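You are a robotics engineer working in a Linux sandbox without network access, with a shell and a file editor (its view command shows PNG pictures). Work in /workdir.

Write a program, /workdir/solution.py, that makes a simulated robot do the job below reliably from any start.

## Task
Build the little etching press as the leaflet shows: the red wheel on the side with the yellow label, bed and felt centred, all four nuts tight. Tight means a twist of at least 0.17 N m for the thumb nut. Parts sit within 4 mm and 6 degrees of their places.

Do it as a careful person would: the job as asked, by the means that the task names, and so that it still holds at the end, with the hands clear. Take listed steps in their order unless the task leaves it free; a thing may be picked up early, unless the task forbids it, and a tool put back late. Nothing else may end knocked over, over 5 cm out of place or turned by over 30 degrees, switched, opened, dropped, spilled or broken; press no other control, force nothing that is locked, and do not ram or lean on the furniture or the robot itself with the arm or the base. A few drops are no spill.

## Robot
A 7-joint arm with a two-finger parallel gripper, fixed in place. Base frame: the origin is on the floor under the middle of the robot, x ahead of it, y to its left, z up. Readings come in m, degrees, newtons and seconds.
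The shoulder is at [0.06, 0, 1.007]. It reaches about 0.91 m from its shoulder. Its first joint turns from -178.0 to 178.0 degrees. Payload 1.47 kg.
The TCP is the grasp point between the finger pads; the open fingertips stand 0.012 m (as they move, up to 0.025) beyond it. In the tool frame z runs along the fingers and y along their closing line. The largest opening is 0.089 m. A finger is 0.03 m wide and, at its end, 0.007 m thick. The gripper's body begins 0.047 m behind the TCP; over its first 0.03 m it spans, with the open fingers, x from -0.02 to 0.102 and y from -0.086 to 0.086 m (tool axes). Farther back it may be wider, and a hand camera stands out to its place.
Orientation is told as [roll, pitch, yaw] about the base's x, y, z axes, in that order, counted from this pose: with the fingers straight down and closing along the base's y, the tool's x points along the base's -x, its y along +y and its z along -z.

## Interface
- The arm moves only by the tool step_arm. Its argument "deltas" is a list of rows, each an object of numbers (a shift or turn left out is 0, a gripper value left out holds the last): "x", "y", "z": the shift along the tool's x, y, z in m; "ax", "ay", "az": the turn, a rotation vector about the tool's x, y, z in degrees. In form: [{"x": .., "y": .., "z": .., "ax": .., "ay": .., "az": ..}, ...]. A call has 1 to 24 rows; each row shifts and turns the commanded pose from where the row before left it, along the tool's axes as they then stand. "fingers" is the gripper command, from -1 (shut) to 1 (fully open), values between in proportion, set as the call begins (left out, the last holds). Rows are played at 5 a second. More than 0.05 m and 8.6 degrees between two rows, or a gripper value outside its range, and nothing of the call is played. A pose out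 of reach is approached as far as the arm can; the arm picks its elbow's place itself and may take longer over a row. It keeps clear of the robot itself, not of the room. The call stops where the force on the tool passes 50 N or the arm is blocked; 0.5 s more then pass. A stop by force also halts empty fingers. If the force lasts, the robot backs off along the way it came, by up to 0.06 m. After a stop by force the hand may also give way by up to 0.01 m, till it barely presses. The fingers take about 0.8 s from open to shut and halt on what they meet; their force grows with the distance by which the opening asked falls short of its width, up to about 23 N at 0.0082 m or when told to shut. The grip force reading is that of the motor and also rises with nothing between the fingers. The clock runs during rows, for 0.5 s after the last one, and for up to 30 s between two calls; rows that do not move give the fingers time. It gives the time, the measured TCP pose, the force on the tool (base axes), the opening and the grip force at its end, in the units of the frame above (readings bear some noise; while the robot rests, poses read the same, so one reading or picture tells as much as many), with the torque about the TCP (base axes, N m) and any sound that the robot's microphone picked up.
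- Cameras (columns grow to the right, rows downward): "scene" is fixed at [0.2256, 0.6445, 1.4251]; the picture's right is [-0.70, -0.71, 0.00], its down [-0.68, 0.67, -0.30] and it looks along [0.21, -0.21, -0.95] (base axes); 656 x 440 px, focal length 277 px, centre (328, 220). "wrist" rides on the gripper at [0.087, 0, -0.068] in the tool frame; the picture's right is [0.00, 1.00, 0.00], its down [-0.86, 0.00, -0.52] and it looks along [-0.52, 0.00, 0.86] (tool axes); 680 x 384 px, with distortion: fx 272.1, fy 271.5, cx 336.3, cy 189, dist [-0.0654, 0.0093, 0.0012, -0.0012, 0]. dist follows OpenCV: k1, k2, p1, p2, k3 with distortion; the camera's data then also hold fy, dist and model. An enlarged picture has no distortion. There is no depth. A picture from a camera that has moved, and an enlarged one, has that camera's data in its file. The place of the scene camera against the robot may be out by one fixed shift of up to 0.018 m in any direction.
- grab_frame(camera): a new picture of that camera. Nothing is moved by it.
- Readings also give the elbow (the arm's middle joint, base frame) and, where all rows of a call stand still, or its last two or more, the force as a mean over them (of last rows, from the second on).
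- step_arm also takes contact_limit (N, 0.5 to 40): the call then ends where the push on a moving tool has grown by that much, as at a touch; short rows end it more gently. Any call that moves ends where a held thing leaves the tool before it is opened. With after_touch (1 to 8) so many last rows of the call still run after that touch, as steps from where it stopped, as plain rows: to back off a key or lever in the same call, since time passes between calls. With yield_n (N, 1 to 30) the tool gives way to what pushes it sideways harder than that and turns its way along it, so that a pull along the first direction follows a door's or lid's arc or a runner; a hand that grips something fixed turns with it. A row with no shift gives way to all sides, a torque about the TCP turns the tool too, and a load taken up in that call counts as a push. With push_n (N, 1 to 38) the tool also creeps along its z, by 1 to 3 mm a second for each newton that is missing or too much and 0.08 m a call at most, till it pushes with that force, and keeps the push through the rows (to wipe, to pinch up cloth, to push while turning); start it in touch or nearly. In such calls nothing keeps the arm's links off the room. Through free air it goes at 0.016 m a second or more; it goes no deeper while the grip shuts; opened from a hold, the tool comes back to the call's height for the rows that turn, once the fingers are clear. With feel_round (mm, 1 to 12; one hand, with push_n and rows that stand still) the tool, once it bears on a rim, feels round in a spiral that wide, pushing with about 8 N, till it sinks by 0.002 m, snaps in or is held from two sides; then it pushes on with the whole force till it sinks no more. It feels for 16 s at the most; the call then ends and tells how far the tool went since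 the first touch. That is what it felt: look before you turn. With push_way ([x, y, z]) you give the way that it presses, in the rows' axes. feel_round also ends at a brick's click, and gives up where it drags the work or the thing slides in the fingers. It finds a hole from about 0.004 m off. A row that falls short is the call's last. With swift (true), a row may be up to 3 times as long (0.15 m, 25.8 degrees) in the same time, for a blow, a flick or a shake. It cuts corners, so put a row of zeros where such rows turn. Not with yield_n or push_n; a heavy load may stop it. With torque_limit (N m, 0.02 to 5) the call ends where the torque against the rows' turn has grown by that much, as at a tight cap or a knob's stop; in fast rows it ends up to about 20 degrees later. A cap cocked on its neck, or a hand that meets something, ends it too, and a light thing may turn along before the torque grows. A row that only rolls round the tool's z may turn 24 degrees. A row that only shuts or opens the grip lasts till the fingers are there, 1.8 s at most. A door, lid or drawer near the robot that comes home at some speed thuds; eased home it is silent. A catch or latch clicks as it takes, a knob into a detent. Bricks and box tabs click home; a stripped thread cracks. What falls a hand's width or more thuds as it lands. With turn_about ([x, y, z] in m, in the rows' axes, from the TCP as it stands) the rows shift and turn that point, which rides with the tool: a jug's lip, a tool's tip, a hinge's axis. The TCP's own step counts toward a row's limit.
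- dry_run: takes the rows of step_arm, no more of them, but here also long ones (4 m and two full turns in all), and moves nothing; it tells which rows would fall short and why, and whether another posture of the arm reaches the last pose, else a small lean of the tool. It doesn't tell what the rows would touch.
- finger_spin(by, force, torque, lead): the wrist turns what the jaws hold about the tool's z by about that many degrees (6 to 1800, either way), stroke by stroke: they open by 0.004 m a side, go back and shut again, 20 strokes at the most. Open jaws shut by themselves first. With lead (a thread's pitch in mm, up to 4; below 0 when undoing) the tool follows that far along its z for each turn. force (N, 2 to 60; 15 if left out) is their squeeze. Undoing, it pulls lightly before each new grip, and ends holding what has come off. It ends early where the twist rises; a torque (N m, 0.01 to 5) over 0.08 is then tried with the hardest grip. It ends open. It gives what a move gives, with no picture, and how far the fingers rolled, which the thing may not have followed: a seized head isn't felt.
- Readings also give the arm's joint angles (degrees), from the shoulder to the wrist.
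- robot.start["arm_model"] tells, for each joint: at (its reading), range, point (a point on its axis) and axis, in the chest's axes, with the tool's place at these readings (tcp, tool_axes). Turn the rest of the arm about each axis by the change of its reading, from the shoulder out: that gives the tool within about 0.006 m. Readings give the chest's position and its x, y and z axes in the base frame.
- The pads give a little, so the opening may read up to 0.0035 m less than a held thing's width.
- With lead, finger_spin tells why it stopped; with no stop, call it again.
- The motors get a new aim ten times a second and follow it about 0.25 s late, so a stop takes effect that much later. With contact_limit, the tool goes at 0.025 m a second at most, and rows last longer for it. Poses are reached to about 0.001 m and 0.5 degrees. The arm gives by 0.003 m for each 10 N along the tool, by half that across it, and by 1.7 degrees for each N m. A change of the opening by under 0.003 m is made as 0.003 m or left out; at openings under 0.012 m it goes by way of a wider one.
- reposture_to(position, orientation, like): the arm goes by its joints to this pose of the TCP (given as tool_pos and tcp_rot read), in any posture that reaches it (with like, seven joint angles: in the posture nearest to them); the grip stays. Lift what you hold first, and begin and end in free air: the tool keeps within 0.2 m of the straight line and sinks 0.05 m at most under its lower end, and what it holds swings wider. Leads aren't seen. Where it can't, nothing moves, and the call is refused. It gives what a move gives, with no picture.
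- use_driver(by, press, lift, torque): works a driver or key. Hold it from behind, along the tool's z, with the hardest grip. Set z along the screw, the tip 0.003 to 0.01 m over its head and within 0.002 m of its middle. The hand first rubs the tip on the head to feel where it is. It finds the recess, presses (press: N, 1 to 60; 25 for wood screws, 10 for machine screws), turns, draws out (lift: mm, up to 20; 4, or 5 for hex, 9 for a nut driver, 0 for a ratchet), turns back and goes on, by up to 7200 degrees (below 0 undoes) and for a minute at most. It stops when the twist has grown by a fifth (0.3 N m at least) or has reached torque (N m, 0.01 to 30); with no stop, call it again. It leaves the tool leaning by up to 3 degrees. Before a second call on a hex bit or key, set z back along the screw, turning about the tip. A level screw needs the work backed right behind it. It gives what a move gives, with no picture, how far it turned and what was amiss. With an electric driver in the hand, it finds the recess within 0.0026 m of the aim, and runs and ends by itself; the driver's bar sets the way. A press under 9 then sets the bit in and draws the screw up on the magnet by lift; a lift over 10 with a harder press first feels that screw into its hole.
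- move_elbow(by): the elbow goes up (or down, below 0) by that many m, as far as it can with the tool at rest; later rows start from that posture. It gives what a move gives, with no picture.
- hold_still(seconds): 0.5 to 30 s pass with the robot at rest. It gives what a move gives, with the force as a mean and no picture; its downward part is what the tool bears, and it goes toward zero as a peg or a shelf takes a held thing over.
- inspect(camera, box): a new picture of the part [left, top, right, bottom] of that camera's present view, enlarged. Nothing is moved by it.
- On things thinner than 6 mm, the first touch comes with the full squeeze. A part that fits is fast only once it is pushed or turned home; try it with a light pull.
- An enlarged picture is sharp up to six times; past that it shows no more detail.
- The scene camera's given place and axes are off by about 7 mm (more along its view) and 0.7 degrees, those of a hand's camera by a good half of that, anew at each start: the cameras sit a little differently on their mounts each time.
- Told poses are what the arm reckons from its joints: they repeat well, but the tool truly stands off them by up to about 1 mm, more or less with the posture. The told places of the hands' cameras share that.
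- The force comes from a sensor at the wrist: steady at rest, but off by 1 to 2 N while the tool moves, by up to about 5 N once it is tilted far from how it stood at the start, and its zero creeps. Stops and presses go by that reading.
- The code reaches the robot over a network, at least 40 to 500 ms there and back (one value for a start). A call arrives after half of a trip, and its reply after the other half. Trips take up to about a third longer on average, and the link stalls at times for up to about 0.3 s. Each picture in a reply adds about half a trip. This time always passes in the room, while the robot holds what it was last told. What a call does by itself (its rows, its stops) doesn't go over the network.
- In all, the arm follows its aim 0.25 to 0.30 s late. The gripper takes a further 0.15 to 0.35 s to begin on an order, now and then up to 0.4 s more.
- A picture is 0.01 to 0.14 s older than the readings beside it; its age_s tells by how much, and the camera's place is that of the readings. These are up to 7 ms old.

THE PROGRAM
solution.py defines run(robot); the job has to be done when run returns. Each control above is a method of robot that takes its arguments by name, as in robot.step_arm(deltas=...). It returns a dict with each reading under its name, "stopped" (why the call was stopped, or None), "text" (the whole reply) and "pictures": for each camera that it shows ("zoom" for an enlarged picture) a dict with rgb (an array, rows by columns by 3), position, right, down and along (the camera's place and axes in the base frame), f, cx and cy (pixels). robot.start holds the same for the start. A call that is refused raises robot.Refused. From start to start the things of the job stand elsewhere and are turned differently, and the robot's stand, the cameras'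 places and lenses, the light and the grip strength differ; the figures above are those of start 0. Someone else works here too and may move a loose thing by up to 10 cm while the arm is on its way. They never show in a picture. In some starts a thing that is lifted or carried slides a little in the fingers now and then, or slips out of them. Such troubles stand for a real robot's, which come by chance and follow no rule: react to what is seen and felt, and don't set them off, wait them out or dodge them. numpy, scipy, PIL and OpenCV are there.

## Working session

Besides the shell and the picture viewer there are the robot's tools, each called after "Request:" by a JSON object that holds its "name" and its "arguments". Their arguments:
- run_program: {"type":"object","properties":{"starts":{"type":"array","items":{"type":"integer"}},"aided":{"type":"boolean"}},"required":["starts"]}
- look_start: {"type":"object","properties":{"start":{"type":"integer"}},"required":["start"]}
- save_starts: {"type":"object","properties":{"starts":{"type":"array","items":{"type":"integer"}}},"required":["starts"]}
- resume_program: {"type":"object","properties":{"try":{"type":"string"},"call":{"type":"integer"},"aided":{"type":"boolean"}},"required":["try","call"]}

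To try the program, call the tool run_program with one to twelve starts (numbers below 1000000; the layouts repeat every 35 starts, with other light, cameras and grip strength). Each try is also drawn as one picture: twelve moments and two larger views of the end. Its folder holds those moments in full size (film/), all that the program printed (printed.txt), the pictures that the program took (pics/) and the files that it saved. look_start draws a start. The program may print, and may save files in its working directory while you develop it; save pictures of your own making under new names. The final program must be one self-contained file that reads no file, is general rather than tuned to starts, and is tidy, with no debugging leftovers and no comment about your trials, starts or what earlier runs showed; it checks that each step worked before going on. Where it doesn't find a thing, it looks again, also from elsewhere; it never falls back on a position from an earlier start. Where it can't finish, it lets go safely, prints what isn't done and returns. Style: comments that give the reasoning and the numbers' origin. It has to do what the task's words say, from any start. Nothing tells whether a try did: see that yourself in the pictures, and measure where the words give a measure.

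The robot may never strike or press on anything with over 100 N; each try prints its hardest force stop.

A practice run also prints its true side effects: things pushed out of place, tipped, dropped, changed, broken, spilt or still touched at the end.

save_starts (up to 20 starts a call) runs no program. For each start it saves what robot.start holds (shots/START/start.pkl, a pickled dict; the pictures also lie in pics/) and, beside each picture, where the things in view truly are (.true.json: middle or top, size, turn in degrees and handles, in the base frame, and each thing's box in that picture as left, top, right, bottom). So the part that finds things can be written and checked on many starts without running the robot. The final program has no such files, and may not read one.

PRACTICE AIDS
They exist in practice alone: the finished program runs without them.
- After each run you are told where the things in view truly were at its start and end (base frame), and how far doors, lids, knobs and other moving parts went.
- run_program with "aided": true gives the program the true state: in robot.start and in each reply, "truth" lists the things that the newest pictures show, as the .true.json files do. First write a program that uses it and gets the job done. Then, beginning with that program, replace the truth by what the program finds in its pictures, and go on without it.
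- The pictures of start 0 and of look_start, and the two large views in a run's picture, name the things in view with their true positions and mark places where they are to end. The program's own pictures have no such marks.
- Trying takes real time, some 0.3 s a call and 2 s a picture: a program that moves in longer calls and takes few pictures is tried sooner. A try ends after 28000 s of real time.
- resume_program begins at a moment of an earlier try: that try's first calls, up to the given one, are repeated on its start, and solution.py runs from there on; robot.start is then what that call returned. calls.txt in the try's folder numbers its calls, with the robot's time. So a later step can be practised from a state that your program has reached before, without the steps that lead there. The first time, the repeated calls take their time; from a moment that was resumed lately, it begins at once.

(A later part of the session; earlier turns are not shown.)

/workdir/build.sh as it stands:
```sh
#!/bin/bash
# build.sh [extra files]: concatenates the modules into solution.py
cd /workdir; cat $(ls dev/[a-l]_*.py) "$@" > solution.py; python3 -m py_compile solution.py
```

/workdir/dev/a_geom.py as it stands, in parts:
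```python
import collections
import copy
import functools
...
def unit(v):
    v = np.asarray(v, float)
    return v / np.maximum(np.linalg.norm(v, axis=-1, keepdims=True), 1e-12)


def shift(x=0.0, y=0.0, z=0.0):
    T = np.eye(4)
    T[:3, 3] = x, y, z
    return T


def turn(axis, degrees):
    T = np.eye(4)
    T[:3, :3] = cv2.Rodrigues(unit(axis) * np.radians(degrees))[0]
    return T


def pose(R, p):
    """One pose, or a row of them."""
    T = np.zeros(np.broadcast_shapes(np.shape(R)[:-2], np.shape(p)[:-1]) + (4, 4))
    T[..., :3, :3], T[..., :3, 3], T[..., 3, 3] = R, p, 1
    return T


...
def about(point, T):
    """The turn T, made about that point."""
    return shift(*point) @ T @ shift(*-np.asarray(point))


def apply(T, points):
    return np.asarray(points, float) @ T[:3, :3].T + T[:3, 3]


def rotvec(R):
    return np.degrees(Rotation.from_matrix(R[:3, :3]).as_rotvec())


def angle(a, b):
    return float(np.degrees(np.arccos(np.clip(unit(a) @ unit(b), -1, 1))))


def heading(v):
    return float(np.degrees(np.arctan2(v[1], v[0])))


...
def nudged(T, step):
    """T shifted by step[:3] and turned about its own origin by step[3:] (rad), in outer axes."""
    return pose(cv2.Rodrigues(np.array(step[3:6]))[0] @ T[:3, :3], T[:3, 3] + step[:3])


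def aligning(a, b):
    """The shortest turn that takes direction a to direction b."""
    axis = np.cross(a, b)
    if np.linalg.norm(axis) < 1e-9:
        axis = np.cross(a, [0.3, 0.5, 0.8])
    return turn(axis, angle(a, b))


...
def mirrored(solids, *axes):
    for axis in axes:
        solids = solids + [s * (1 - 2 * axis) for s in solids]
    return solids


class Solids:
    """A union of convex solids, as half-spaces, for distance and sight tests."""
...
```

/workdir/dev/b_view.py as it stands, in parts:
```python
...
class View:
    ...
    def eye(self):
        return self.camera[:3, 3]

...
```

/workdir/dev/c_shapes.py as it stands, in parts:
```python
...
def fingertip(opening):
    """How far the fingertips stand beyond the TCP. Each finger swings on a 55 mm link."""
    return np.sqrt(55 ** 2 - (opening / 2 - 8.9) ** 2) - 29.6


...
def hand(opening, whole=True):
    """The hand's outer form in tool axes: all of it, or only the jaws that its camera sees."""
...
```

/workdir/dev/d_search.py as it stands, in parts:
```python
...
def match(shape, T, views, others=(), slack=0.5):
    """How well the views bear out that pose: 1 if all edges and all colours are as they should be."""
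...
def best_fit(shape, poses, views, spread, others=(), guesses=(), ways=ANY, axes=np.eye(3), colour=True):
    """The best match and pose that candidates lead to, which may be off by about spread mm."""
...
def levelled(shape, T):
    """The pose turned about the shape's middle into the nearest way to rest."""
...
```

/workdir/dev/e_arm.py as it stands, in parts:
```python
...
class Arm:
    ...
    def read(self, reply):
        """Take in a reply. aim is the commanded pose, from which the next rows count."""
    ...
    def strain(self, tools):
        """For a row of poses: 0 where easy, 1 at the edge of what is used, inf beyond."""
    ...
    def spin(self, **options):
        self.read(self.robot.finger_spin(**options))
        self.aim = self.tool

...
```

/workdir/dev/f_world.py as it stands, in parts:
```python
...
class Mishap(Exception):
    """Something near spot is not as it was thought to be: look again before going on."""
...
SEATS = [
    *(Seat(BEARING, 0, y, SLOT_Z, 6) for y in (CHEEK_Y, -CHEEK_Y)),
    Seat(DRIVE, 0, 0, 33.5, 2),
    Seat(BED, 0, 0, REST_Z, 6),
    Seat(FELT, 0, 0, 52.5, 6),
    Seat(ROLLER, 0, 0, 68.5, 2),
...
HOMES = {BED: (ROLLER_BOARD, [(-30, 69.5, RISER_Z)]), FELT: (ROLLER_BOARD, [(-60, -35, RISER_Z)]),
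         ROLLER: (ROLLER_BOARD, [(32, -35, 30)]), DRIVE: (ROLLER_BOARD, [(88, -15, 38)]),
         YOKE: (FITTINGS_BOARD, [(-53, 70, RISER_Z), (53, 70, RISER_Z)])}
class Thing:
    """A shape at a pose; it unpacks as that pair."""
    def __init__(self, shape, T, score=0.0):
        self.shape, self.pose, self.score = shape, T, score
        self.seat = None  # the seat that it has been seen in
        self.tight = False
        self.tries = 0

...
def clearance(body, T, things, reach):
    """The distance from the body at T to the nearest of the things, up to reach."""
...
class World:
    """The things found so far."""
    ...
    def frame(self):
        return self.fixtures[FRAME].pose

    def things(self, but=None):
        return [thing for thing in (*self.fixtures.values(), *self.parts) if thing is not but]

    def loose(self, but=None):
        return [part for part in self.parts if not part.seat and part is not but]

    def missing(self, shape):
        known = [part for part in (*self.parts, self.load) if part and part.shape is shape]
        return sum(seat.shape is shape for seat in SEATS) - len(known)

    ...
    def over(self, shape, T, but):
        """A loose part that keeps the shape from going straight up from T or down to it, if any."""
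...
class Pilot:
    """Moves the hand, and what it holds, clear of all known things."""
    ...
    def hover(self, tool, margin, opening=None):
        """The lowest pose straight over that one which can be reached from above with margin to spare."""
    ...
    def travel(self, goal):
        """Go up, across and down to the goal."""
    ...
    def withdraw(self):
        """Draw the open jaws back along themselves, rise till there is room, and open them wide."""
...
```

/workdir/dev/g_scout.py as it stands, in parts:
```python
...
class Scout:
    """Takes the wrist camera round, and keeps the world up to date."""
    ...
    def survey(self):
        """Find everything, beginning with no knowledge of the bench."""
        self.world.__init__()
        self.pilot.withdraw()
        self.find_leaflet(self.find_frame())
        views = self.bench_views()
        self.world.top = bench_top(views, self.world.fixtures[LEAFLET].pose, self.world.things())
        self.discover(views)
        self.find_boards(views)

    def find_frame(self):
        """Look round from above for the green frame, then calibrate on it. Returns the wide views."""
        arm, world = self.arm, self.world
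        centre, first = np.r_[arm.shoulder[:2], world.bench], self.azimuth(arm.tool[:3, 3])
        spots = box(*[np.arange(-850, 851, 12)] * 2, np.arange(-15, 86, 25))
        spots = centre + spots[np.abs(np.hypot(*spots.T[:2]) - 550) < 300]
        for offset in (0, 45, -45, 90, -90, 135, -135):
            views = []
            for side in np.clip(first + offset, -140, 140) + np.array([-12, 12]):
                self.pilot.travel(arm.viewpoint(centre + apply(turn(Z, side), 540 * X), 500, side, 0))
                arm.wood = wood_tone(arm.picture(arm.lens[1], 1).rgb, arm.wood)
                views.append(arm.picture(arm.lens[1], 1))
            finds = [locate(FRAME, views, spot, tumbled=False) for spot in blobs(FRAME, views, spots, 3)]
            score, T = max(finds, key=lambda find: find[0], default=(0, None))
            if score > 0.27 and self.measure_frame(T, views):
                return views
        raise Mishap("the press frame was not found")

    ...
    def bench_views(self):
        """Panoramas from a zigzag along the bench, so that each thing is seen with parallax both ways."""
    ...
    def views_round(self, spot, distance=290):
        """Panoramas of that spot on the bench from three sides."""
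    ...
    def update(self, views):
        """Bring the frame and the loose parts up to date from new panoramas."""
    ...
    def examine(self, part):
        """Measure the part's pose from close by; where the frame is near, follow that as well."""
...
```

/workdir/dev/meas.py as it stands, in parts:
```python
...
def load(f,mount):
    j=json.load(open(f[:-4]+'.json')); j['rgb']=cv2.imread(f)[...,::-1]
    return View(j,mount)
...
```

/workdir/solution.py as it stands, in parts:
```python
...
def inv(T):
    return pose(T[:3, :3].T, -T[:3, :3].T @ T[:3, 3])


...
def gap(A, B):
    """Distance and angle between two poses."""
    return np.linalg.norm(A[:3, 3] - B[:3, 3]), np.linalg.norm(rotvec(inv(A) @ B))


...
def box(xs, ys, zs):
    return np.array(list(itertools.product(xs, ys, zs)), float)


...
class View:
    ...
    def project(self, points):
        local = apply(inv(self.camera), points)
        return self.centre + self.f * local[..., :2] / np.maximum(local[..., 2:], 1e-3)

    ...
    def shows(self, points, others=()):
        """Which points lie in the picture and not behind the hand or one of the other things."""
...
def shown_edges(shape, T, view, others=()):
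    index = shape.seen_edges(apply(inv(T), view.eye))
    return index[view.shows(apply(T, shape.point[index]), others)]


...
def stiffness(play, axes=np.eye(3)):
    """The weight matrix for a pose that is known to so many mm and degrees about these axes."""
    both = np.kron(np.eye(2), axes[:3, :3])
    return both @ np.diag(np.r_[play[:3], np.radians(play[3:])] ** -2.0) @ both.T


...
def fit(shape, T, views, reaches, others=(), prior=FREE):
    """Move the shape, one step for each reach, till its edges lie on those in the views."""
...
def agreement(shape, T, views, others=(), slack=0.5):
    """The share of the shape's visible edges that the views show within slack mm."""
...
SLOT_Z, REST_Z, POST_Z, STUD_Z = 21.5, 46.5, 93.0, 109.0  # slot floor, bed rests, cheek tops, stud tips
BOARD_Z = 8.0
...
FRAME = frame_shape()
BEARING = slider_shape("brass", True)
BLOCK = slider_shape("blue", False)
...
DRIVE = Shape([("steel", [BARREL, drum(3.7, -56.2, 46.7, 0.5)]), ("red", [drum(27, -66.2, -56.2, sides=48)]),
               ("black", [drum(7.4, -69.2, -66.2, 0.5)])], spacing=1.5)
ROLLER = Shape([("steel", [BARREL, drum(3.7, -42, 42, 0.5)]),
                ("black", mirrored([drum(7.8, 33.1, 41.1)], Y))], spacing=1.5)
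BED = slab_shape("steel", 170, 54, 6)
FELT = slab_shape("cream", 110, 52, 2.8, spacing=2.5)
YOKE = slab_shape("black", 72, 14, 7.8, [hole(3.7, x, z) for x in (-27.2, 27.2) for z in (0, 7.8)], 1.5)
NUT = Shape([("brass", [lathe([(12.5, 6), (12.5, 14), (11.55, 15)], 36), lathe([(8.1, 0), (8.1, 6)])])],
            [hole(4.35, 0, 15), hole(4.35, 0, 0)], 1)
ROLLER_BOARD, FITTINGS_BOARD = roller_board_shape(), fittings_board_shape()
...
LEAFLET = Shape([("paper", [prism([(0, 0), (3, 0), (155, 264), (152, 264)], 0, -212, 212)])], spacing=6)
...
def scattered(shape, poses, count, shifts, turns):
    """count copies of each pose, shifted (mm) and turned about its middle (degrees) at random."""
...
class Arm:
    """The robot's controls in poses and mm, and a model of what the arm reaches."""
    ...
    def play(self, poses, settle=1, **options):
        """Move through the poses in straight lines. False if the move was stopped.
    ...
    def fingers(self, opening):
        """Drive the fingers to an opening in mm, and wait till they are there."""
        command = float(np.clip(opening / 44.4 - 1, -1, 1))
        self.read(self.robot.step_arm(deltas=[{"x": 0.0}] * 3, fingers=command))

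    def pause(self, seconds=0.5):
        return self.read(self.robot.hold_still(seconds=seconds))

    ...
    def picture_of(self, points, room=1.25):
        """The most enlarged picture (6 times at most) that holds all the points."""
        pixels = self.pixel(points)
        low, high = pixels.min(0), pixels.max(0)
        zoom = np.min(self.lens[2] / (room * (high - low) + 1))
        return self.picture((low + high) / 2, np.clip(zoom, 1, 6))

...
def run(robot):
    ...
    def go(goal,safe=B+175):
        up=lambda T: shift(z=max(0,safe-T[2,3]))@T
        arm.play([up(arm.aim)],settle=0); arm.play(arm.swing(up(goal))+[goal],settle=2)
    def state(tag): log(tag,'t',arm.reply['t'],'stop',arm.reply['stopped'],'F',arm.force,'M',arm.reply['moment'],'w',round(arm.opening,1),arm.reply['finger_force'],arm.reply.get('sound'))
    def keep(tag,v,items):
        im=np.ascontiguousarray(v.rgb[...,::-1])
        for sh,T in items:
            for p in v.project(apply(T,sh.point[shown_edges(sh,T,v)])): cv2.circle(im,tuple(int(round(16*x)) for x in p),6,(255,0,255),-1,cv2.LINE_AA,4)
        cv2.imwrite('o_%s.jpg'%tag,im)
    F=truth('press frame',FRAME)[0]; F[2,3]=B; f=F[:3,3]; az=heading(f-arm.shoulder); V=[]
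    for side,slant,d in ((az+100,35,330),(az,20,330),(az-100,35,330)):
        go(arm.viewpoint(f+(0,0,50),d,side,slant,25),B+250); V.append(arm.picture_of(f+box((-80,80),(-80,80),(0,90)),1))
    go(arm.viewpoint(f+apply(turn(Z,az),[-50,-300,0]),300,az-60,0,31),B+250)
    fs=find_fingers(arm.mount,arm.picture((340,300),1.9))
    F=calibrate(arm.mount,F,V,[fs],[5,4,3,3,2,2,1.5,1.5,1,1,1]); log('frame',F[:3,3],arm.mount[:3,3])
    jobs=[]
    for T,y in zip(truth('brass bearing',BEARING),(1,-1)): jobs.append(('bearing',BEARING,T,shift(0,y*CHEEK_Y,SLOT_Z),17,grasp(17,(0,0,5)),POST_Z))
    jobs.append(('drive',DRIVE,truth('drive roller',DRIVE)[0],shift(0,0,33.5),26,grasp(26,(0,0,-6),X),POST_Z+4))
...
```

```bash
cd /workdir && cat > dev/h_plan.py <<'E'


# ---------------------------------------------------------------------------
# Planning how to take a part and where to put it. Every choice has a cost,
# about 1 for each thing that makes it somewhat less sure.
# ---------------------------------------------------------------------------
PLAY = 7  # the jaws open by this much more than a part's width
ROOMY = 8  # more clearance than this makes no difference
Move = collections.namedtuple("Move", "cost start grasp width goal lift")


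@functools.lru_cache(None)
def jaws_at_work(width):
    """The room that the hand takes up as it opens from that width and shuts again."""
    return Solids([np.vstack(pair) for pair in zip(hand(width).each, hand(width + PLAY).each)])


@functools.lru_cache(None)
def probes(width):
    """The few points of the working hand that are likeliest to touch something."""
    tip, y = fingertip(width), width / 2
    jaws = [box((-13.5, -5, 5, 13.5), (y + 2.2, y + 7.1), [tip]), box((-14.6, 14.6), [y], [tip - 1.5]),
            box((-15.8, 15.8), [y + 7.1 + PLAY / 2], tip - np.array([3, 14, 30])), box((-20, 20), [y + 45], [tip - 47])]
    return np.vstack(mirrored(jaws, Y) + [box((68, 103), (-22, 22), [-50])])


@functools.lru_cache(None)
def grasps(shape):
    """All fair ways to hold the shape: tool poses in its axes, widths and costs.

    A grasp is better the deeper the pads bite, and the less the part's weight, or
    a push of 2 N at its middle, tries to turn it between them.
    """
    found = []
    for across, width in zip(np.eye(3), shape.widths):
        if not width:
            continue
        points = box(*[[middle] if flat else np.linspace(low + 0.2, high - 0.2, int(min(high - low, 40) * 1.3) | 1)
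                       for low, high, middle, flat in zip(shape.low, shape.high, shape.middle, across)])
        # The pads touch where the shape is just that wide.
        touch = [(shape.distance(points + side * (width / 2 - 0.15)) < 0) & (shape.distance(points + side * (width / 2 + 1)) > 0)
                 for side in (across, -across)]
        patch = points[touch[0] & touch[1]]
        centre = (patch.min(0) + patch.max(0)) / 2
        least = min(4, 0.45 * np.sort(np.ptp(patch, axis=0))[1])
        for degrees in np.arange(0, 360, 7.5):
            along = apply(turn(across, degrees), np.roll(across, 1))
            R = np.array([np.cross(across, along), across, along]).T
            x, _, z = ((patch - centre) @ R).T
            steps = int((np.abs(x).max() + 8) / 2.5)
            for offset in 2.5 * np.arange(-steps, steps + 1):
                under = np.abs(x - offset) < 14.6
                if not under.any():
                    continue
                ends = z[under].min() + np.array([1.4, 2.2, 3.3, 4.5, 6, 7.5, 9.5, 12, 15])
                depth = np.minimum(14.6 - np.abs(x[under] - offset), ends[:, None] - z[under])
                share = (depth > 0) / (depth > 0).sum(1, keepdims=True)
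                spots = np.c_[x[under], z[under]]
                lever = np.linalg.norm(share @ spots, axis=1)
                spread = np.sqrt(np.maximum(share @ (spots ** 2).sum(1) - lever ** 2, 0))
                costs = 8 / (depth.max(1) + 0.5) + 0.15 * (shape.weight + 2) * lever / (spread + 2)
                found += [(pose(R, centre + R @ (offset, 0, end + 1.5 - fingertip(width))), width, cost)
                          for end, cost, bite in zip(ends, costs, depth.max(1)) if bite > least and cost < 8]
    return tuple(np.array(column) for column in zip(*found))


def can_screw(tools):
    """Which grasps hold a nut from above, along its axis."""
    return (tools[:, 2, 2] < -0.9999) & (np.abs(tools[:, :2, 3]).max(1) < 0.5)


def lean_cost(up):
    """The cost of a hand whose fingers point that much upward; -1 is straight down."""
    lean = np.degrees(np.arccos(np.clip(-up, -1, 1)))
    return np.where(lean < 66, lean / 100 + (lean / 42) ** 2, np.inf)


def crowding(room):
    return np.where(room > 0.15, 1.5 / (np.maximum(room, 0) + 0.3), np.inf)


def alike(shape, T):
    """All poses in which the shape looks as it does at T."""
    return (T @ shape.twins[:, None] @ shape.spins).reshape(-1, 4, 4)


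def lying(shape, down):
    """Poses in which the shape stands on z = 0 so that it comes to rest with that direction down.

    To turn a part over, the hand has to lean so far that it helps to set the part
    down on an edge, from which it settles by itself.
    """
    level, found = aligning(down, -Z), []
    for axis, lean in [(X, 0)] + [(axis, 22) for axis in (X, -X, Y, -Y)]:
        T = turn(axis, lean) @ level @ shift(*-shape.middle)
        corners = apply(T, shape.corners)
        edge = corners[corners[:, 2].argmin()]
        if not lean or (edge @ np.cross(axis, Z) > 2 and shape.radius < 25):
            found += [turn(Z, a) @ shift(z=-edge[2]) @ T for a in range(0, 360, 30)]
    return np.array(found)


class Planner:
    def __init__(self, arm, world):
        self.arm, self.world = arm, world

    def rough_costs(self, tools, widths, part):
        """For many poses of the working hand, a lower bound of the cost; and the part of it that is exact."""
        world, flat = self.world, tools.reshape(-1, 4, 4)
        widths = np.repeat(widths, tools.shape[1])
        posture, room = lean_cost(flat[:, 2, 2]), np.zeros(len(flat))
        for width in np.unique(widths):
            index = np.flatnonzero((widths == width) & np.isfinite(posture))
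            points = probes(width) @ flat[index, :3, :3].transpose(0, 2, 1) + flat[index, None, :3, 3]
            least = np.minimum(points[..., 2].min(1, initial=np.inf) - world.bench, ROOMY)
            for shape, T in world.things(part):
                near = (least > 0) & (np.linalg.norm(flat[index, :3, 3] - apply(T, shape.middle), axis=1) < shape.radius + 130)
                distance = shape.distance(apply(inv(T), points[near].reshape(-1, 3)), ROOMY)
                least[near] = np.minimum(least[near], distance.reshape(-1, points.shape[1]).min(1))
            room[index] = least
        index = np.flatnonzero(np.isfinite(crowding(room)))
        # The hand comes and goes from above, where the arm's reach is shorter.
        above = flat[index]
        above[:, 2, 3] = np.maximum(above[:, 2, 3], world.bench + 165)
        posture[index] += 2 * np.maximum(self.arm.strain(flat[index]), self.arm.strain(above)) ** 2
        return (posture + crowding(room)).reshape(tools.shape[:2]), posture.reshape(tools.shape[:2])

    def release(self, tool, width, part, drop):
        """The least cost, and the height for it, of working the jaws up to drop mm over that pose."""
        best = np.inf, 0
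        for lift in range(drop + 1):
            if 0.25 * lift + crowding(ROOMY) < best[0]:
                room = self.world.room(jaws_at_work(width), shift(z=lift) @ tool, ROOMY, part)
                best = min(best, (0.25 * lift + crowding(room), lift))
        return best

    def cheapest(self, poses, bounds, postures, grasp, width, part, drop):
        """The cost, the pose and the lift that are best for this grasp among the part's poses."""
        best = np.inf, None, 0
        for k in np.argsort(bounds)[:6]:
            if bounds[k] < best[0]:
                cost, lift = self.release(poses[k] @ grasp, width, part, drop)
                if cost + postures[k] < best[0]:
                    best = cost + postures[k], poses[k], lift
        return best

    def plan(self, part, goals, drop, screw=False):
        """The best Move that takes the part to one of the goals, or None.

        Grasps are tried in the order of their lower bounds, till none can do better.
        """
        shape, held = part.shape, part is self.world.load
        if held:
            tools, widths, costs, starts = inv(part.pose)[None], np.array([part.width]), np.zeros(1), goals[:0]
        else:
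            tools, widths, costs = grasps(shape)
            starts = squared(shape, part.pose) @ shape.spins
            costs = np.where(can_screw(tools) | (not screw), costs, np.inf)
        bounds = costs + sum(lean_cost((poses[:, 2, :3] @ tools[:, :3, 2].T).min(0)) + crowding(ROOMY)
                             for poses in (starts, goals) if len(poses))
        order, best = np.argsort(bounds), Move(np.inf, *[None] * 5)
        for batch in np.array_split(order, len(order) * (len(starts) + len(goals)) // 8000 + 1):
            batch = batch[bounds[batch] < best.cost]
            if not len(batch):
                break
            put, put_posture = self.rough_costs(shift(z=drop) @ goals @ tools[batch, None], widths[batch], part)
            fit_to_put = np.isfinite(put.min(1))
            batch, put, put_posture = batch[fit_to_put], put[fit_to_put], put_posture[fit_to_put]
            take, take_posture = self.rough_costs(starts @ tools[batch, None], widths[batch], part)
            totals = costs[batch] + put.min(1) + (0 if held else take.min(1))
            for k in np.argsort(totals)[:60]:
                if totals[k] > best.cost - 0.05 or np.isinf(totals[k]):
                    break
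                grasp, width = tools[batch[k]], widths[batch[k]]
                if not held and clearance(hand(width + PLAY), grasp, [(shape, np.eye(4))], ROOMY) < 2.5:
                    continue
                first, start, _ = (0, None, 0) if held else self.cheapest(starts, take[k], take_posture[k], grasp, width, part, 0)
                if costs[batch[k]] + first + put[k].min() < best.cost:
                    second, goal, lift = self.cheapest(goals, put[k], put_posture[k], grasp, width, part, drop)
                    if costs[batch[k]] + first + second < best.cost:
                        best = Move(costs[batch[k]] + first + second, start, grasp, width, goal, lift)
        return best if np.isfinite(best.cost) else None

    def to_seat(self, part, seat):
        return self.plan(part, alike(part.shape, self.world.frame @ seat.pose), seat.drop, part.shape is NUT)

    def free_spots(self, part):
        """Three places on the fittings board with room all round, the best first."""
        world = self.world
        spots = apply(world.fixtures[FITTINGS_BOARD].pose, box(range(-80, 81, 5), range(-75, 76, 5), [BOARD_Z]))
        points = np.vstack([apply(T, shape.cloud) for shape, T in world.things(part)])
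        height = points[:, 2] - spots[0, 2]
        room = KDTree(points[(height > 3) & (height < 150), :2]).query(spots[:, :2])[0] - part.shape.radius
        # The arm is most at ease about half a metre from its shoulder.
        merit = np.minimum(room, 45) - 0.15 * np.abs(np.linalg.norm((spots - self.arm.shoulder)[:, :2], axis=1) - 500)
        merit[room < 5] = -np.inf
        for _ in range(3):
            if np.isfinite(merit.max()):
                spot = spots[merit.argmax()]
                merit[np.linalg.norm(spots - spot, axis=1) < 40] = -np.inf
                yield spot

    def aside(self, part):
        """A Move that puts the part down where it is easy to take, the right way up if that can be done."""
        shape, world = part.shape, self.world
        board, homes = HOMES.get(shape, (None, ()))
        choices = [alike(shape, T) for home in homes
                   if clearance(shape, T := world.fixtures[board].pose @ shift(*home), world.loose(part), 5) > 4]
        spots = list(self.free_spots(part))
        for rests in (shape.rests[:1], shape.rests[1:-1], shape.rests[1:][-1:]):
            if len(rests):
                choices += [shift(*spot) @ np.vstack([lying(shape, down) for down in rests]) for spot in spots]
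        return next((move for goals in choices if (move := self.plan(part, goals, 4))), None)
E
python3 - <<'E'
def sub(f,a,b,n=1):
    s=open(f).read(); assert s.count(a)>=1,(f,a); open(f,'w').write(s.replace(a,b))
sub('/workdir/dev/h_plan.py','''def alike(shape, T):''','''def squared(shape, T):
    """The pose of a round shape, turned about its axis till the jaws can close level on it."""
    if shape.axis is None:
        return T
    across = np.eye(3)[np.flatnonzero(shape.widths)[0]]
    up = T[2, :3]
    return T @ turn(shape.axis, np.degrees(np.arctan2(-across @ up, np.cross(shape.axis, across) @ up)))


def alike(shape, T):''')
sub('/workdir/dev/f_world.py','''        self.tight = False
''','''        self.width = None  # the width by which it is held
        self.tight = False
''')
E
cat > dev/t10.py <<'E'
exec(open('/workdir/dev/sv.py').read())
np.set_printoptions(suppress=True,precision=1,linewidth=200)
P=pickle.load(open('dev/poses.pkl','rb')); G=pickle.load(open('dev/big.pkl','rb'))
N={'drive roller':DRIVE,'press bed':BED,'felt pad':FELT,'top roller':ROLLER,'brass bearing':BEARING,'pressure block':BLOCK,'yoke bar':YOKE,'thumb nut':NUT}
class R: start=pickle.load(open('shots/0/start.pkl','rb'))
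for sh in N.values():
    t0=time.time(); g=grasps(sh); print(sh.name,len(g[0]),g[2].min().round(2),round(time.time()-t0,1))
def desc(m):
    a,b=m.start@m.grasp,m.goal@m.grasp
    return 'c%.1f w%d tip%s lean %d %d lift %d'%(m.cost,m.width,apply(m.grasp,[0,0,fingertip(m.width)]),angle(a[:3,2],-Z),angle(b[:3,2],-Z),m.lift)
for s in map(int,sys.argv[1:]):
    arm=Arm(R); w=World(); pl=Planner(arm,w)
    for sh,T in zip((FRAME,LEAFLET,ROLLER_BOARD,FITTINGS_BOARD),G[s]): w.fixtures[sh]=Thing(sh,T)
    w.bench=w.frame[2,3]; w.parts=[Thing(N[n],T) for n,T in P[s] if n in N]
    for p in w.parts:
        T=levelled(p.shape,p.pose)
        if gap(T,p.pose)[1]<4: p.pose=T
    for seat in SEATS:
        part=[p for p in w.loose() if p.shape is seat.shape][0]; t0=time.time()
        o=w.over(part.shape,part.pose,part)
        if o: print('   under',o.shape.name)
        for k in range(3):
            m=pl.to_seat(part,seat)
            if m: break
            m=pl.aside(part); print('   aside',m and desc(m),round(time.time()-t0,1))
            if not m: break
            part.pose=levelled(part.shape,m.goal); part.pose[2,3]-=apply(part.pose,part.shape.corners)[:,2].min()-apply(m.goal,part.shape.corners)[:,2].min()
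        print(s,part.shape.name,m and desc(m),round(time.time()-t0,1),flush=True)
        part.pose=w.frame@seat.pose; part.seat=seat
E
python3 dev/t10.py 0 10 9
```

```text
drive roller 7104 0.53 0.1
bed 11022 0.53 0.2
felt 13118 0.53 0.2
top roller 7048 0.53 0.1
bearing 11876 0.56 0.2
pressure block 11800 0.54 0.2
yoke bar 6588 0.53 0.1
thumb nut 7448 0.53 0.1
0 bearing c2.0 w17 tip[-2.5  0.   4.8] lean 0 0 lift 0 0.4
0 bearing c1.7 w17 tip[0.  0.  4.8] lean 0 0 lift 0 0.4
0 drive roller c3.3 w26 tip[ 0.  -0.1 15.5] lean 0 0 lift 0 0.6
0 bed c9.6 w54 tip[74.5  0.   0.8] lean 14 15 lift 5 1.3
   aside None 0.7
0 felt None 0.7
0 top roller c2.4 w26 tip[ 0.  10.   7.4] lean 0 0 lift 0 0.2
0 pressure block c2.0 w17 tip[2.5 0.  8.3] lean 0 0 lift 0 1.2
0 pressure block c2.0 w17 tip[-2.5  0.   8.3] lean 0 0 lift 0 1.0
0 yoke bar c2.7 w14 tip[0.  0.  1.6] lean 0 0 lift 0 1.1
0 yoke bar c2.8 w14 tip[0.  0.  1.6] lean 0 0 lift 0 1.1
0 thumb nut c1.5 w25 tip[0. 0. 5.] lean 0 0 lift 0 0.0
0 thumb nut c1.5 w25 tip[0. 0. 5.] lean 0 0 lift 0 0.0
0 thumb nut c1.5 w25 tip[0. 0. 5.] lean 0 0 lift 0 0.0
0 thumb nut c1.5 w25 tip[0. 0. 5.] lean 0 0 lift 0 0.0
10 bearing c2.0 w17 tip[0.  0.  4.8] lean 0 0 lift 0 0.6
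10 bearing c1.7 w17 tip[0.  0.  4.8] lean 0 0 lift 0 0.4
10 drive roller c2.3 w26 tip[ 0.  -0.1 -6.5] lean 0 0 lift 0 0.3
10 bed c7.1 w54 tip[60.   0.  -0.2] lean 0 0 lift 6 2.7
10 felt c6.3 w52 tip[57.5  0.  -3.4] lean 0 0 lift 3 3.1
10 top roller c2.2 w26 tip[ 0.  -0.7 -5.5] lean 7 7 lift 0 0.3
   aside c3.0 w16 tip[17.5 -0.8  8. ] lean 0 0 lift 0 6.8
   aside c6.8 w24 tip[ 0.  -2.9  9.2] lean 22 45 lift 0 7.9
10 pressure block c4.4 w17 tip[-2.8  0.   8.9] lean 15 14 lift 0 8.1
10 pressure block c2.1 w17 tip[-2.5  0.   7.9] lean 7 7 lift 0 1.3
10 yoke bar c2.7 w14 tip[0.  0.  1.6] lean 0 0 lift 0 1.5
10 yoke bar c2.7 w14 tip[0.  0.  1.6] lean 0 0 lift 0 1.2
10 thumb nut c7.5 w25 tip[0.  0.  9.2] lean 51 0 lift 0 0.0
10 thumb nut c2.6 w25 tip[0. 0. 5.] lean 0 0 lift 0 0.0
10 thumb nut c2.4 w25 tip[0. 0. 5.] lean 0 0 lift 0 0.0
10 thumb nut c1.4 w25 tip[0. 0. 3.] lean 0 0 lift 0 0.0
9 bearing c1.7 w17 tip[0.  0.  6.8] lean 0 0 lift 0 0.3
9 bearing c1.7 w17 tip[0.  0.  6.8] lean 0 0 lift 0 0.3
9 drive roller c2.4 w26 tip[  0.   -0.1 -15.5] lean 14 0 lift 0 0.4
9 bed c8.6 w54 tip[65.4  0.   1.4] lean 7 7 lift 6 2.6
9 felt c11.4 w52 tip[-43.9   0.   -3.7] lean 2 59 lift 6 1.8
9 top roller c3.8 w26 tip[0.  5.  4.4] lean 14 0 lift 0 0.7
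   aside c1.8 w24 tip[ 0.  -0.   7.8] lean 1 7 lift 0 1.5
9 pressure block c2.0 w17 tip[-2.5  0.   8.3] lean 0 0 lift 0 2.7
9 pressure block c2.2 w17 tip[-5.   0.   7.6] lean 7 7 lift 0 0.3
9 yoke bar c2.8 w14 tip[0.  0.  1.6] lean 0 0 lift 0 1.5
9 yoke bar c2.8 w14 tip[0.  0.  1.6] lean 0 0 lift 0 1.2
9 thumb nut c1.5 w25 tip[0. 0. 5.] lean 0 0 lift 0 0.0
9 thumb nut c1.5 w25 tip[0. 0. 5.] lean 0 0 lift 0 0.0
9 thumb nut c1.5 w25 tip[0. 0. 5.] lean 0 0 lift 0 0.0
9 thumb nut c1.5 w25 tip[0. 0. 5.] lean 0 0 lift 0 0.0
```

```bash
cd /workdir && python3 - <<'E'
def sub(f,a,b,n=1):
    s=open(f).read(); assert s.count(a)>=1,(f,a); open(f,'w').write(s.replace(a,b))
f='/workdir/dev/h_plan.py'
sub(f,"least = min(4, 0.45 * np.sort(np.ptp(patch, axis=0))[1])","least = min(4, 0.35 * np.sort(np.ptp(patch, axis=0))[1])")
sub(f,"np.array([1.4, 2.2, 3.3, 4.5, 6, 7.5, 9.5, 12, 15])","np.array([0.9, 1.6, 2.4, 3.4, 4.6, 6, 7.5, 9, 12, 15])")
sub(f,'''                costs = 8 / (depth.max(1) + 0.5) + 0.15 * (shape.weight + 2) * lever / (spread + 2)
''','''                bites = depth.max(1)
                costs = (8 / (np.minimum(bites, 9) + 0.5) + 0.15 * (shape.weight + 2) * lever / (spread + 2)
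                         + 0.02 * (np.abs(share @ x[under] - offset) + ends - z[under].min()))
''')
sub(f,"zip(ends, costs, depth.max(1)) if bite > least and cost < 8]","zip(ends, costs, bites) if bite > least and cost < 10]")
E
cat > dev/i_fit.py <<'E'


# ---------------------------------------------------------------------------
# Taking, placing and screwing
# ---------------------------------------------------------------------------
TOUCH, FIRM = 3.5, 8  # N: above the 2 N by which a moving tool's reading errs; well under what the pads hold
THREAD = 6  # mm from where a nut meets its thread to where it sits
TWIST = 0.24  # N m: the 0.17 asked for, with a margin for the reading's noise


class Fitter:
    """Carries out Moves, by sight as far as it goes and then by touch."""

    def __init__(self, scout, planner):
        self.scout, self.planner = scout, planner
        self.pilot, self.arm, self.world = scout.pilot, scout.arm, scout.world

    def grip(self, part, move):
        """Shut the jaws on the part. It is looked at once more on the way, since it may have been moved."""
        arm, world, shape = self.arm, self.world, part.shape
        arm.fingers(move.width + PLAY)
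        self.pilot.travel(move.start @ move.grasp @ shift(z=-55))
        view, others = arm.picture_of(apply(move.start, shape.corners), 1.4), world.things(part)
        # One view leaves the height open, so that is kept as it was measured.
        T = fit(shape, move.start, [view], (2, 1.5, 1, 0.7, 0.5), others, stiffness([1, 1, 0.05, 0.02, 0.02, 1]))
        if len(shown_edges(shape, T, view, others)) > 30 and match(shape, T, [view], others) < 0.4 * part.score:
            raise Mishap(f"the {shape.name} has been moved", part.middle)
        tool = T @ move.grasp
        arm.play([tool @ shift(z=-50)], stride=10, settle=0)
        if arm.play([tool @ shift(z=-10)], stride=4, settle=0, contact_limit=TOUCH + 1):
            arm.play([tool], stride=1.5, contact_limit=TOUCH)
        short = (inv(arm.tool) @ tool)[2, 3]
        if short > 2.5:
            raise Mishap(f"the fingers met something beside the {shape.name}", part.middle)
        if arm.stopped:  # the fingertips reach farther as they shut
            arm.play([arm.aim @ shift(z=fingertip(move.width + PLAY) - fingertip(move.width) - 0.4)], settle=0)
        arm.fingers(move.width - 9)
        if not -3.5 < arm.opening - move.width < 1.5:
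            arm.fingers(max(arm.opening, move.width) + PLAY)
            raise Mishap(f"the jaws did not get the {shape.name}", part.middle)
        world.parts.remove(part)
        world.load, part.width = part, move.width
        part.pose = shift(z=(inv(arm.tool) @ tool)[2, 3]) @ inv(move.grasp)

    def lift(self):
        """Take the load straight up till it is clear of what is round it."""
        arm = self.arm
        if not arm.play([self.pilot.hover(shift(z=12) @ arm.aim, 6)], stride=4, contact_limit=15):
            self.check_load()
            raise Mishap(f"the {self.world.load.shape.name} is caught on something", arm.tool[:3, 3])

    def check_load(self):
        """Raise a Mishap, and forget the load, if it has left the jaws."""
        arm, part = self.arm, self.world.load
        if part and ("left the tool" in arm.stopped or arm.opening < part.width - 4.5):
            self.world.load = None
            raise Mishap(f"the {part.shape.name} slipped from the jaws", arm.tool[:3, 3])

    def look_at_load(self, goal, sure):
        """See how the load now sits in the jaws; return the goal as the same picture shows it.

        From one side, a shift along the line of sight hardly shows. So unless there is
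        reason for doubt, the part is taken to have slid along the fingers, if at all.
        """
        arm, world, part = self.arm, self.world, self.world.load
        shape, frame = part.shape, world.frame
        corners = apply(arm.tool @ part.pose, box(*zip(shape.low - 6, shape.high + 6)))
        seated = np.abs(apply(inv(frame), goal[:3, 3])[:2]).max() < 45
        if seated:
            y = apply(inv(frame), goal[:3, 3])[1]
            corners = np.vstack([corners, apply(frame, box((-38, 38), (y - 10, y + 10), (80, STUD_Z)))])
        view = arm.picture_of(corners, 1.1)
        view.blockers = [(hand(part.width, False), view.tool)]
        others, expected = world.things(), view.tool @ part.pose

        def refined(T, across):
            T = fit(shape, T, [view], (1.5, 1, 0.7, 0.5, 0.4), others, stiffness([across, 0.1, 2, 0.5, 4, 0.2], view.tool))
            return match(shape, T, [view], others), T

        score, T = refined(expected, 0.15 if sure else 1)
        poses = scattered(shape, expected[None], 1500, 4, np.degrees(4 / shape.radius) + 3, PINCHED, view.tool)
        slid = refined(best_fit(shape, poses, [view], 1.5, others, ways=PINCHED, axes=view.tool)[1], 1)
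        if slid[0] > 1.15 * score + 0.03:
            score, T = slid
        part.pose = inv(view.tool) @ T
        if not seated:
            return goal
        others = world.things(world.fixtures[FRAME]) + [(shape, T)]
        seen = fit(FRAME, frame, [view], (1.5, 1, 0.7, 0.5), others, stiffness([0.5, 0.5, 0.02, 0.01, 0.01, 0.2]))
        if len(shown_edges(FRAME, seen, view, others)) > 100 and agreement(FRAME, seen, [view], others) < 0.15:
            raise Mishap("the frame has moved", frame[:3, 3])
        return seen @ inv(frame) @ goal

    def lower(self, tool, beyond):
        """Go straight down to that pose, or up to beyond mm past it. Returns by how many mm it fell short.

        After a touch the hand feels its way in small steps, giving way to what pushes
        it aside, so that a chamfer can lead the part in without force.
        """
        arm = self.arm
        arm.pause()
        force, moment, feeling = arm.force, arm.moment, 0
        for _ in range(40):
            left, push = arm.tool[2, 3] - tool[2, 3], arm.force - force
            if not feeling:
                if arm.play([shift(z=tool[2, 3] - beyond - arm.aim[2, 3]) @ arm.aim], stride=1.5, contact_limit=TOUCH):
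                    break
                feeling = 3
            elif left < 0.7 or push[2] > FIRM:
                break
            else:
                # The arm gives by 0.15 mm for each N across the tool, and by 1.7 degrees for each N m.
                aside = np.clip(0.2 * push[:2], -0.7, 0.7) * (np.hypot(*push[:2]) > 0.8)
                twist = np.radians(np.clip(2.5 * (arm.moment - moment)[2], -0.5, 0.5))
                arm.play([nudged(arm.aim, np.r_[aside, -0.8, 0, 0, twist])], settle=3, contact_limit=2 * FIRM)
                feeling = 3 if (arm.force - force)[2] > 1.5 else feeling - 1
            self.check_load()
        left, push = arm.tool[2, 3] - tool[2, 3], arm.force - force
        if push[2] > 3:  # ease off, so that nothing springs when the jaws open
            arm.play([shift(*0.15 * push[:2], 0.3 * (push[2] - 1.5)) @ arm.aim])
        return left

    def place(self, move, seat=None):
        """Bring the load to the move's goal, and lower it there. False if that did not work out."""
        arm, part = self.arm, self.world.load
        above, drop = (THREAD if seat and seat.shape is NUT else 0), (seat.drop if seat else 6)
        for attempt, aside in enumerate((0, 0, 1.2, -1.2)):
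            self.pilot.travel(self.pilot.hover(shift(z=above) @ move.goal @ inv(part.pose), 5))
            self.check_load()
            goal = self.look_at_load(move.goal, attempt == 0)
            tool = shift(z=above) @ goal @ inv(part.pose)
            if above:
                # The wrist has to spin the nut about its own axis, so it must stand upright.
                if angle(tool[:3, 2], -Z) > 5 or np.abs(part.pose[:2, 3]).max() > 3:
                    return False
                tool = about(goal[:3, 3] + above * Z, aligning(tool[:3, 2], -Z)) @ tool
            cost, lift = self.planner.release(tool, part.width, None, drop) if not above else (0, 0)
            if np.isinf(cost + self.arm.strain(tool[None])[0]):
                return False
            tool = shift(*aside * unit(np.cross(tool[:3, 1], Z))[:2], lift) @ tool
            self.pilot.go([shift(z=max(0, arm.aim[2, 3] - tool[2, 3])) @ tool], 4)
            start = arm.aim
            if self.lower(tool, 0 if lift else 1.5) < (1.2 if above else 2.5):
                return True
            arm.play([shift(z=start[2, 3] - arm.aim[2, 3]) @ arm.aim], stride=4, contact_limit=15)
            self.check_load()
        return False

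    def let_go(self, rest=None):
        """Open the jaws and draw back. The part should then settle into the pose rest."""
        arm, world, part = self.arm, self.world, self.world.load
        part.pose = arm.tool @ part.pose if rest is None else rest
        world.parts.append(part)
        world.load = None
        arm.fingers(part.width + PLAY)
        self.pilot.withdraw()

    def screw(self, seat):
        """Run the nut down its stud and tighten it.

        The first turn lets the thread take. From then on the hand stands over the stud,
        and is put back there between calls, since it creeps as it works.
        """
        arm, nut, goal = self.arm, self.world.load, self.world.frame @ seat.pose
        for degrees in (360, 1800, 1800, 1800, 1800):
            arm.spin(by=degrees, force=15, torque=TWIST, lead=1.0)
            nut.tight = "torque asked for" in arm.stopped
            if arm.stopped:
                break
            upright = about(arm.tool[:3, 3], aligning(arm.tool[:3, 2], -Z)) @ arm.tool
            arm.play([shift(*(goal - upright)[:2, 3]) @ upright], stride=2, contact_limit=FIRM)
        self.let_go(goal if nut.tight else shift(z=3) @ goal)


# ---------------------------------------------------------------------------
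# The job
# ---------------------------------------------------------------------------
class Builder:
    def __init__(self, robot):
        self.arm, self.world = Arm(robot), World()
        self.pilot = Pilot(self.arm, self.world)
        self.scout, self.planner = Scout(self.pilot), Planner(self.arm, self.world)
        self.fitter = Fitter(self.scout, self.planner)
        self.tries = collections.Counter()

    def open_seats(self):
        return [seat for seat in SEATS if not any(part.seat is seat for part in self.world.parts)]

    def sits(self, part, seat):
        """At first the part has to be about twice as near its place as is asked."""
        distance, degrees = part.offset(self.world.frame @ seat.pose)
        patience = min(1, 0.55 + 0.05 * self.tries[seat])
        return distance < 3.6 * patience + 0.3 and degrees < 5.5 * patience and (part.tight or part.shape is not NUT)

    def set_down(self):
        """Put the load down out of the way."""
        part = self.world.load
        move = self.planner.aside(part)
        if not move or not self.fitter.place(move):
            raise Mishap(f"no place was found for the {part.shape.name}", self.arm.tool[:3, 3])
        self.fitter.let_go(levelled(part.shape, move.goal))

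    def take(self, part, move):
        self.fitter.grip(part, move)
        self.fitter.lift()

    def clear_away(self, part, depth=0):
        """Move the part to where it is easy to take; or first move what is in its way."""
        other = self.world.over(*part, part)
        if not other and (move := self.planner.aside(part)):
            self.take(part, move)
            if self.fitter.place(move):
                self.fitter.let_go(levelled(part.shape, move.goal))
            else:
                self.set_down()
            return
        near = [other] if other else [p for p in self.world.loose(part) if clearance(*part, [p], 40) < 40]
        if not near or depth > 1:
            raise Mishap(f"no way was found to take the {part.shape.name}", part.middle)
        other = min(near, key=lambda p: clearance(*part, [p], 40) + 20 * p.tries)
        other.tries += 1
        self.scout.examine(other)
        self.clear_away(other, depth + 1)

    def advance(self, seat):
        """Do the next thing toward filling the seat."""
        world, scout = self.world, self.scout
        goal = world.frame @ seat.pose
        parts = [part for part in world.loose() if part.shape is seat.shape]
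        if not parts:
            raise Mishap(f"a {seat.shape.name} is missing")
        part = min(parts, key=lambda p: (p.offset(goal)[0] > 12) * (1000 + 100 * p.tries) + p.offset(goal)[0])
        scout.examine(part)
        if self.sits(part, seat):
            part.seat = seat
            return
        part.tries += 1
        goal = world.frame @ seat.pose
        if stray := world.over(seat.shape, goal, part):
            scout.examine(stray)
            return self.clear_away(stray)
        move = None if world.over(*part, part) else self.planner.to_seat(part, seat)
        if not move:
            return self.clear_away(part)
        self.fitter.grip(part, move)
        x, y, z = apply(inv(goal), move.start[:3, 3])
        if not (seat.shape is NUT and np.hypot(x, y) < 2 and z < THREAD + 1):  # else it is on its thread already
            self.fitter.lift()
            if not self.fitter.place(move, seat):
                self.set_down()
                raise Mishap(f"the {part.shape.name} would not go in", goal[:3, 3])
        if seat.shape is NUT:
            self.fitter.screw(seat)
        else:
            self.fitter.let_go(move.goal)

    def recover(self, mishap):
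        """Free the hand, and look again where things went wrong, or everywhere."""
        world, scout = self.world, self.scout
        with contextlib.suppress(Mishap):
            self.fitter.check_load()
        if world.load:
            self.arm.play([self.pilot.hover(self.arm.aim, 12)], stride=4, contact_limit=15)
        else:
            self.pilot.withdraw()
        if FITTINGS_BOARD not in world.fixtures:
            return scout.survey()
        scout.update(scout.bench_views() if mishap.spot is None else scout.views_round(mishap.spot))
        if world.load:
            self.set_down()

    def build(self):
        mishap = None
        for _ in range(150):
            seats = self.open_seats()
            if not seats or self.tries[seats[0]] > 20:
                return
            try:
                self.tries[seats[0]] += 1
                if mishap:
                    self.recover(mishap)
                elif FITTINGS_BOARD not in self.world.fixtures:
                    self.scout.survey()
                mishap = None
                self.advance(seats[0])
            except Mishap as new:
                print(f"Looking again: {new}.")
                mishap = new


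def run(robot):
    builder = Builder(robot)
    builder.build()
    builder.pilot.withdraw()
    left = builder.open_seats()
    print("Not done: " + ", ".join(seat.shape.name for seat in left) if left else "The press is built.")
E
sed -i 's/^import copy$/import contextlib\nimport copy/' dev/a_geom.py
cat > dev/x_debug.py <<'E'


# ======================= DEBUG =======================
import pickle, time as _time, traceback, sys as _sys
LOG = open('log.txt', 'w')
np.set_printoptions(suppress=True, precision=2, linewidth=200)
_D = dict(t=0, truth={}, n=0, b=None, last=[])
def log(*a): print('%6.0f' % _D['t'], *a, file=LOG, flush=True)
_N = {DRIVE: 'drive roller', BED: 'press bed', FELT: 'felt pad', ROLLER: 'top roller', BEARING: 'brass bearing', BLOCK: 'pressure block', YOKE: 'yoke bar', NUT: 'thumb nut', FRAME: 'press frame'}
def vs_truth(shape, T):
    c = apply(T, shape.middle); L = [t for t in _D['last'] if t['name'] == _N.get(shape)]
    if not L: return ''
    t = min(L, key=lambda t: np.linalg.norm(1000 * np.array(t['centre']) - c))
    return 'err %s true tilt %s yaw %s' % ((c - 1000 * np.array(t['centre'])).round(1), t['tilt'], t['yaw'])
def in_frame(T):
    w = _D['b'].world
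    if FRAME not in w.fixtures: return ''
    L = inv(w.frame) @ T
    return 'F%s up%s yaw %.1f' % (L[:3, 3].round(1), L[:3, 2].round(2), heading(L[:3, 0]))
def snap(tag, views, items, sc=1):
    ims = []
    for v in views:
        im = np.ascontiguousarray(v.rgb[..., ::-1])
        for sh, T in items:
            for p in v.project(apply(T, sh.point[shown_edges(sh, T, v, [i for i in items if list(i)[1] is not T])])):
                cv2.circle(im, tuple(int(round(16 * x)) for x in p), 6, (255, 0, 255), -1, cv2.LINE_AA, 4)
        ims.append(im)
    _D['n'] += 1
    cv2.imwrite('o%03d_%s.jpg' % (_D['n'], tag.replace(' ', '')), np.vstack(ims) if ims[0].shape[1] > 1000 else np.hstack(ims), [1, 80])
    return _D['n']
def dump(tag, views, **more):
    w = _D['b'].world
    keep = lambda v: dict(rgb=cv2.imencode('.jpg', v.rgb, [1, 97])[1], told=v.told, f=v.f, centre=v.centre, tool=v.tool, opening=v.opening)
    with open('d%03d_%s.pkl' % (_D['n'], tag.replace(' ', '')), 'wb') as f:
        pickle.dump(dict(views=[keep(v) for v in views], mount=_D['b'].arm.mount, wood=_D['b'].arm.wood, bench=w.bench, top=w.top, truth=_D['last'],
                         things=[(t.shape.name, t.pose, SEATS.index(t.seat) if t.seat else None) for t in w.things()], **more), f)
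def wrapm(cls, name, before=None, after=None):
    old = getattr(cls, name)
    def new(self, *a, **k):
        if before: before(self, *a, **k)
        try: r = old(self, *a, **k)
        except Mishap as m:
            if not getattr(m, 'logged', 0):
                m.logged = 1; log('MISHAP in', name, ':', m)
                if _P: snap('mishap', _P[-2:], _D['b'].world.things()) if _P[-1].size[0] == _P[-2].size[0] else 0; dump('mishap', _P[-4:])
            raise
        if after: after(self, r, *a, **k)
        return r
    setattr(cls, name, new)
_P = []
def _read(self, reply):
    _D['t'] = reply['t']
    if reply.get('sound'): log('   SOUND', reply['sound'])
wrapm(Arm, 'read', before=_read)
def _pic(self, r, *a): _P.append(r); del _P[:-12]
wrapm(Arm, 'picture', after=_pic)
def _play(self, r, poses, *a, **k):
    if not r or _D.get('v'): log('     play', k.get('stride'), self.stopped[:60], 'F', self.force, 'M', self.moment, in_frame(self.tool @ _D['b'].world.load.pose if _D['b'].world.load else self.tool))
wrapm(Arm, 'play', after=_play)
wrapm(Arm, 'spin', after=lambda s, r, **k: log('   spin', k['by'], s.stopped, in_frame(s.tool), s.joints))
def _things(tag, views):
    w = _D['b'].world
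    for t in w.things():
        if not t.seat: log('   ', tag, t.shape.name, '%.2f' % t.score, t.middle.round(0), 'up', t.pose[:3, 2].round(2))
    log('    missing', [s.name for s in _N if s is not FRAME and w.missing(s) > 0], 'pic', snap(tag, views, w.things())); dump(tag, views)
wrapm(Scout, 'measure_frame', after=lambda s, r, T, wide: (log('frame', r, T[:3, 3], s.world.fixtures.get(FRAME) and (s.world.frame[:3, 3], heading(s.world.frame[:3, 0]), s.world.fixtures[FRAME].score), 'mount', s.arm.mount[:3, 3], rotvec(s.arm.mount), s.arm.wood), r and snap('frame', _P[-9::3], s.world.things())))
wrapm(Scout, 'find_leaflet')
wrapm(Scout, 'find_frame')
wrapm(Scout, 'find_boards', after=lambda s, r, views: _things('survey', views))
wrapm(Scout, 'update', after=lambda s, r, views: _things('update', views))
def _ex(s, r, part):
    V = [v for v in _P[-4:]]; V = V[::2] if (np.abs(apply(inv(s.world.frame), part.middle)[:2]) < (95, 50)).all() else V[2:]
    log('  examine', part.shape.name, '%.2f' % part.score, 'moved', (part.middle - _D['was']).round(1), in_frame(part.pose), vs_truth(part.shape, part.pose), 'frame', (inv(_D['F']) @ s.world.frame)[:3, 3], '%.2f' % heading((inv(_D['F']) @ s.world.frame)[:3, 0]), 'pic', snap('ex_' + part.shape.name, V, [part]))
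    dump('ex_' + part.shape.name, V, index=s.world.things().index(part))
wrapm(Scout, 'examine', before=lambda s, p: _D.update(was=p.middle, F=s.world.frame), after=_ex)
def _plan(s, m, part, goals, drop, *a):
    log('  plan', part.shape.name, len(goals), m and 'c%.1f w%d tip%s lean %s %d lift %d' % (m.cost, m.width, apply(m.grasp, [0, 0, fingertip(m.width)]).round(1), m.start is not None and round(angle((m.start @ m.grasp)[:3, 2], -Z)), angle((m.goal @ m.grasp)[:3, 2], -Z), m.lift))
wrapm(Planner, 'plan', after=_plan)
wrapm(Fitter, 'grip', after=lambda s, r, part, move: log('  grip', '%.1f' % s.arm.opening, 'off', (inv(move.start @ move.grasp) @ s.arm.tool)[:3, 3], 'F', s.arm.force, 'j', s.arm.joints))
wrapm(Fitter, 'lift')
wrapm(Fitter, 'check_load')
def _look(s, r, goal, sure):
    p = s.world.load; v = _P[-1]; T = v.tool @ p.pose
    log('  in hand', p.pose[:3, 3] - _D['H'][:3, 3], rotvec(p.pose @ inv(_D['H'])), '%.2f' % match(p.shape, T, [v], s.world.things()), vs_truth(p.shape, T), 'goal', (inv(goal) @ r)[:3, 3], 'pic', snap('hand_' + p.shape.name, [v], [(p.shape, T), (FRAME, r @ inv(goal) @ s.world.frame)]))
    dump('hand_' + p.shape.name, [v], held=_D['H'], width=p.width, name=p.shape.name, goal=goal)
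wrapm(Fitter, 'look_at_load', before=lambda s, *a: _D.update(H=s.world.load.pose), after=_look)
wrapm(Fitter, 'lower', before=lambda s, *a: _D.update(v=1), after=lambda s, r, *a: (_D.update(v=0), log('  lowered, left %.1f' % r)))
wrapm(Fitter, 'place', after=lambda s, r, *a: r or log('  PLACE FAILED'))
wrapm(Pilot, 'go')
wrapm(Builder, 'advance', before=lambda s, seat: (_D.update(v=0), log('== seat', SEATS.index(seat), seat.shape.name, s.tries[seat], 'cpu %.0f' % _time.process_time())))
wrapm(Builder, 'clear_away', before=lambda s, p, *a: log('  clear away', p.shape.name))
wrapm(Builder, 'set_down')
_init = Builder.__init__
def _binit(self, robot):
    _D['b'] = self; _init(self, robot)
Builder.__init__ = _binit
class _Spy:
    def __init__(self, robot): self._r = robot
    def __getattr__(self, name):
        v = getattr(self._r, name)
        if name != 'inspect': return v
        def f(**k):
            r = v(**k); _D['last'] = r.get('truth') or []; return r
        return f
_run = run
def run(robot):
    try: _run(_Spy(robot))
    except BaseException:
        log(traceback.format_exc()); raise
    finally: log('END cpu %.0f' % _time.process_time())
E
python3 dev/t10.py 0 | tail -14; ./build.sh dev/x_debug.py; python3 -m pyflakes solution.py 2>/dev/null | head
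```

```text
0 bearing c1.9 w17 tip[0.  0.  6.8] lean 0 0 lift 0 0.2
0 drive roller c3.6 w26 tip[0.  0.9 7.7] lean 7 7 lift 0 0.7
0 bed c9.7 w54 tip[74.5  0.   0.8] lean 14 15 lift 5 1.4
   aside None 0.9
0 felt None 0.9
0 top roller c2.6 w26 tip[ 0.  10.   7.4] lean 0 0 lift 0 0.2
0 pressure block c2.1 w17 tip[-0.   0.   8.3] lean 0 0 lift 0 0.6
0 pressure block c2.1 w17 tip[-0.   0.   8.3] lean 0 0 lift 0 0.6
0 yoke bar c2.8 w14 tip[0.  0.  1.5] lean 0 0 lift 0 1.1
0 yoke bar c2.9 w14 tip[0.  0.  1.5] lean 0 0 lift 0 0.9
0 thumb nut c1.7 w25 tip[0. 0. 5.] lean 0 0 lift 0 0.0
0 thumb nut c1.7 w25 tip[0. 0. 5.] lean 0 0 lift 0 0.0
0 thumb nut c1.7 w25 tip[0. 0. 5.] lean 0 0 lift 0 0.0
0 thumb nut c1.6 w25 tip[0. 0. 5.] lean 0 0 lift 0 0.0
```

```bash
cd /workdir && python3 -c "
import pickle
P=pickle.load(open('dev/poses.pkl','rb'))
print([T[:3,3] for n,T in P[0] if n in('felt pad','press bed')])"
```

```text
[array([218.67653071, 741.05850675, 754.64765076]), array([132.66986469, 699.15858967, 756.42692618])]
```

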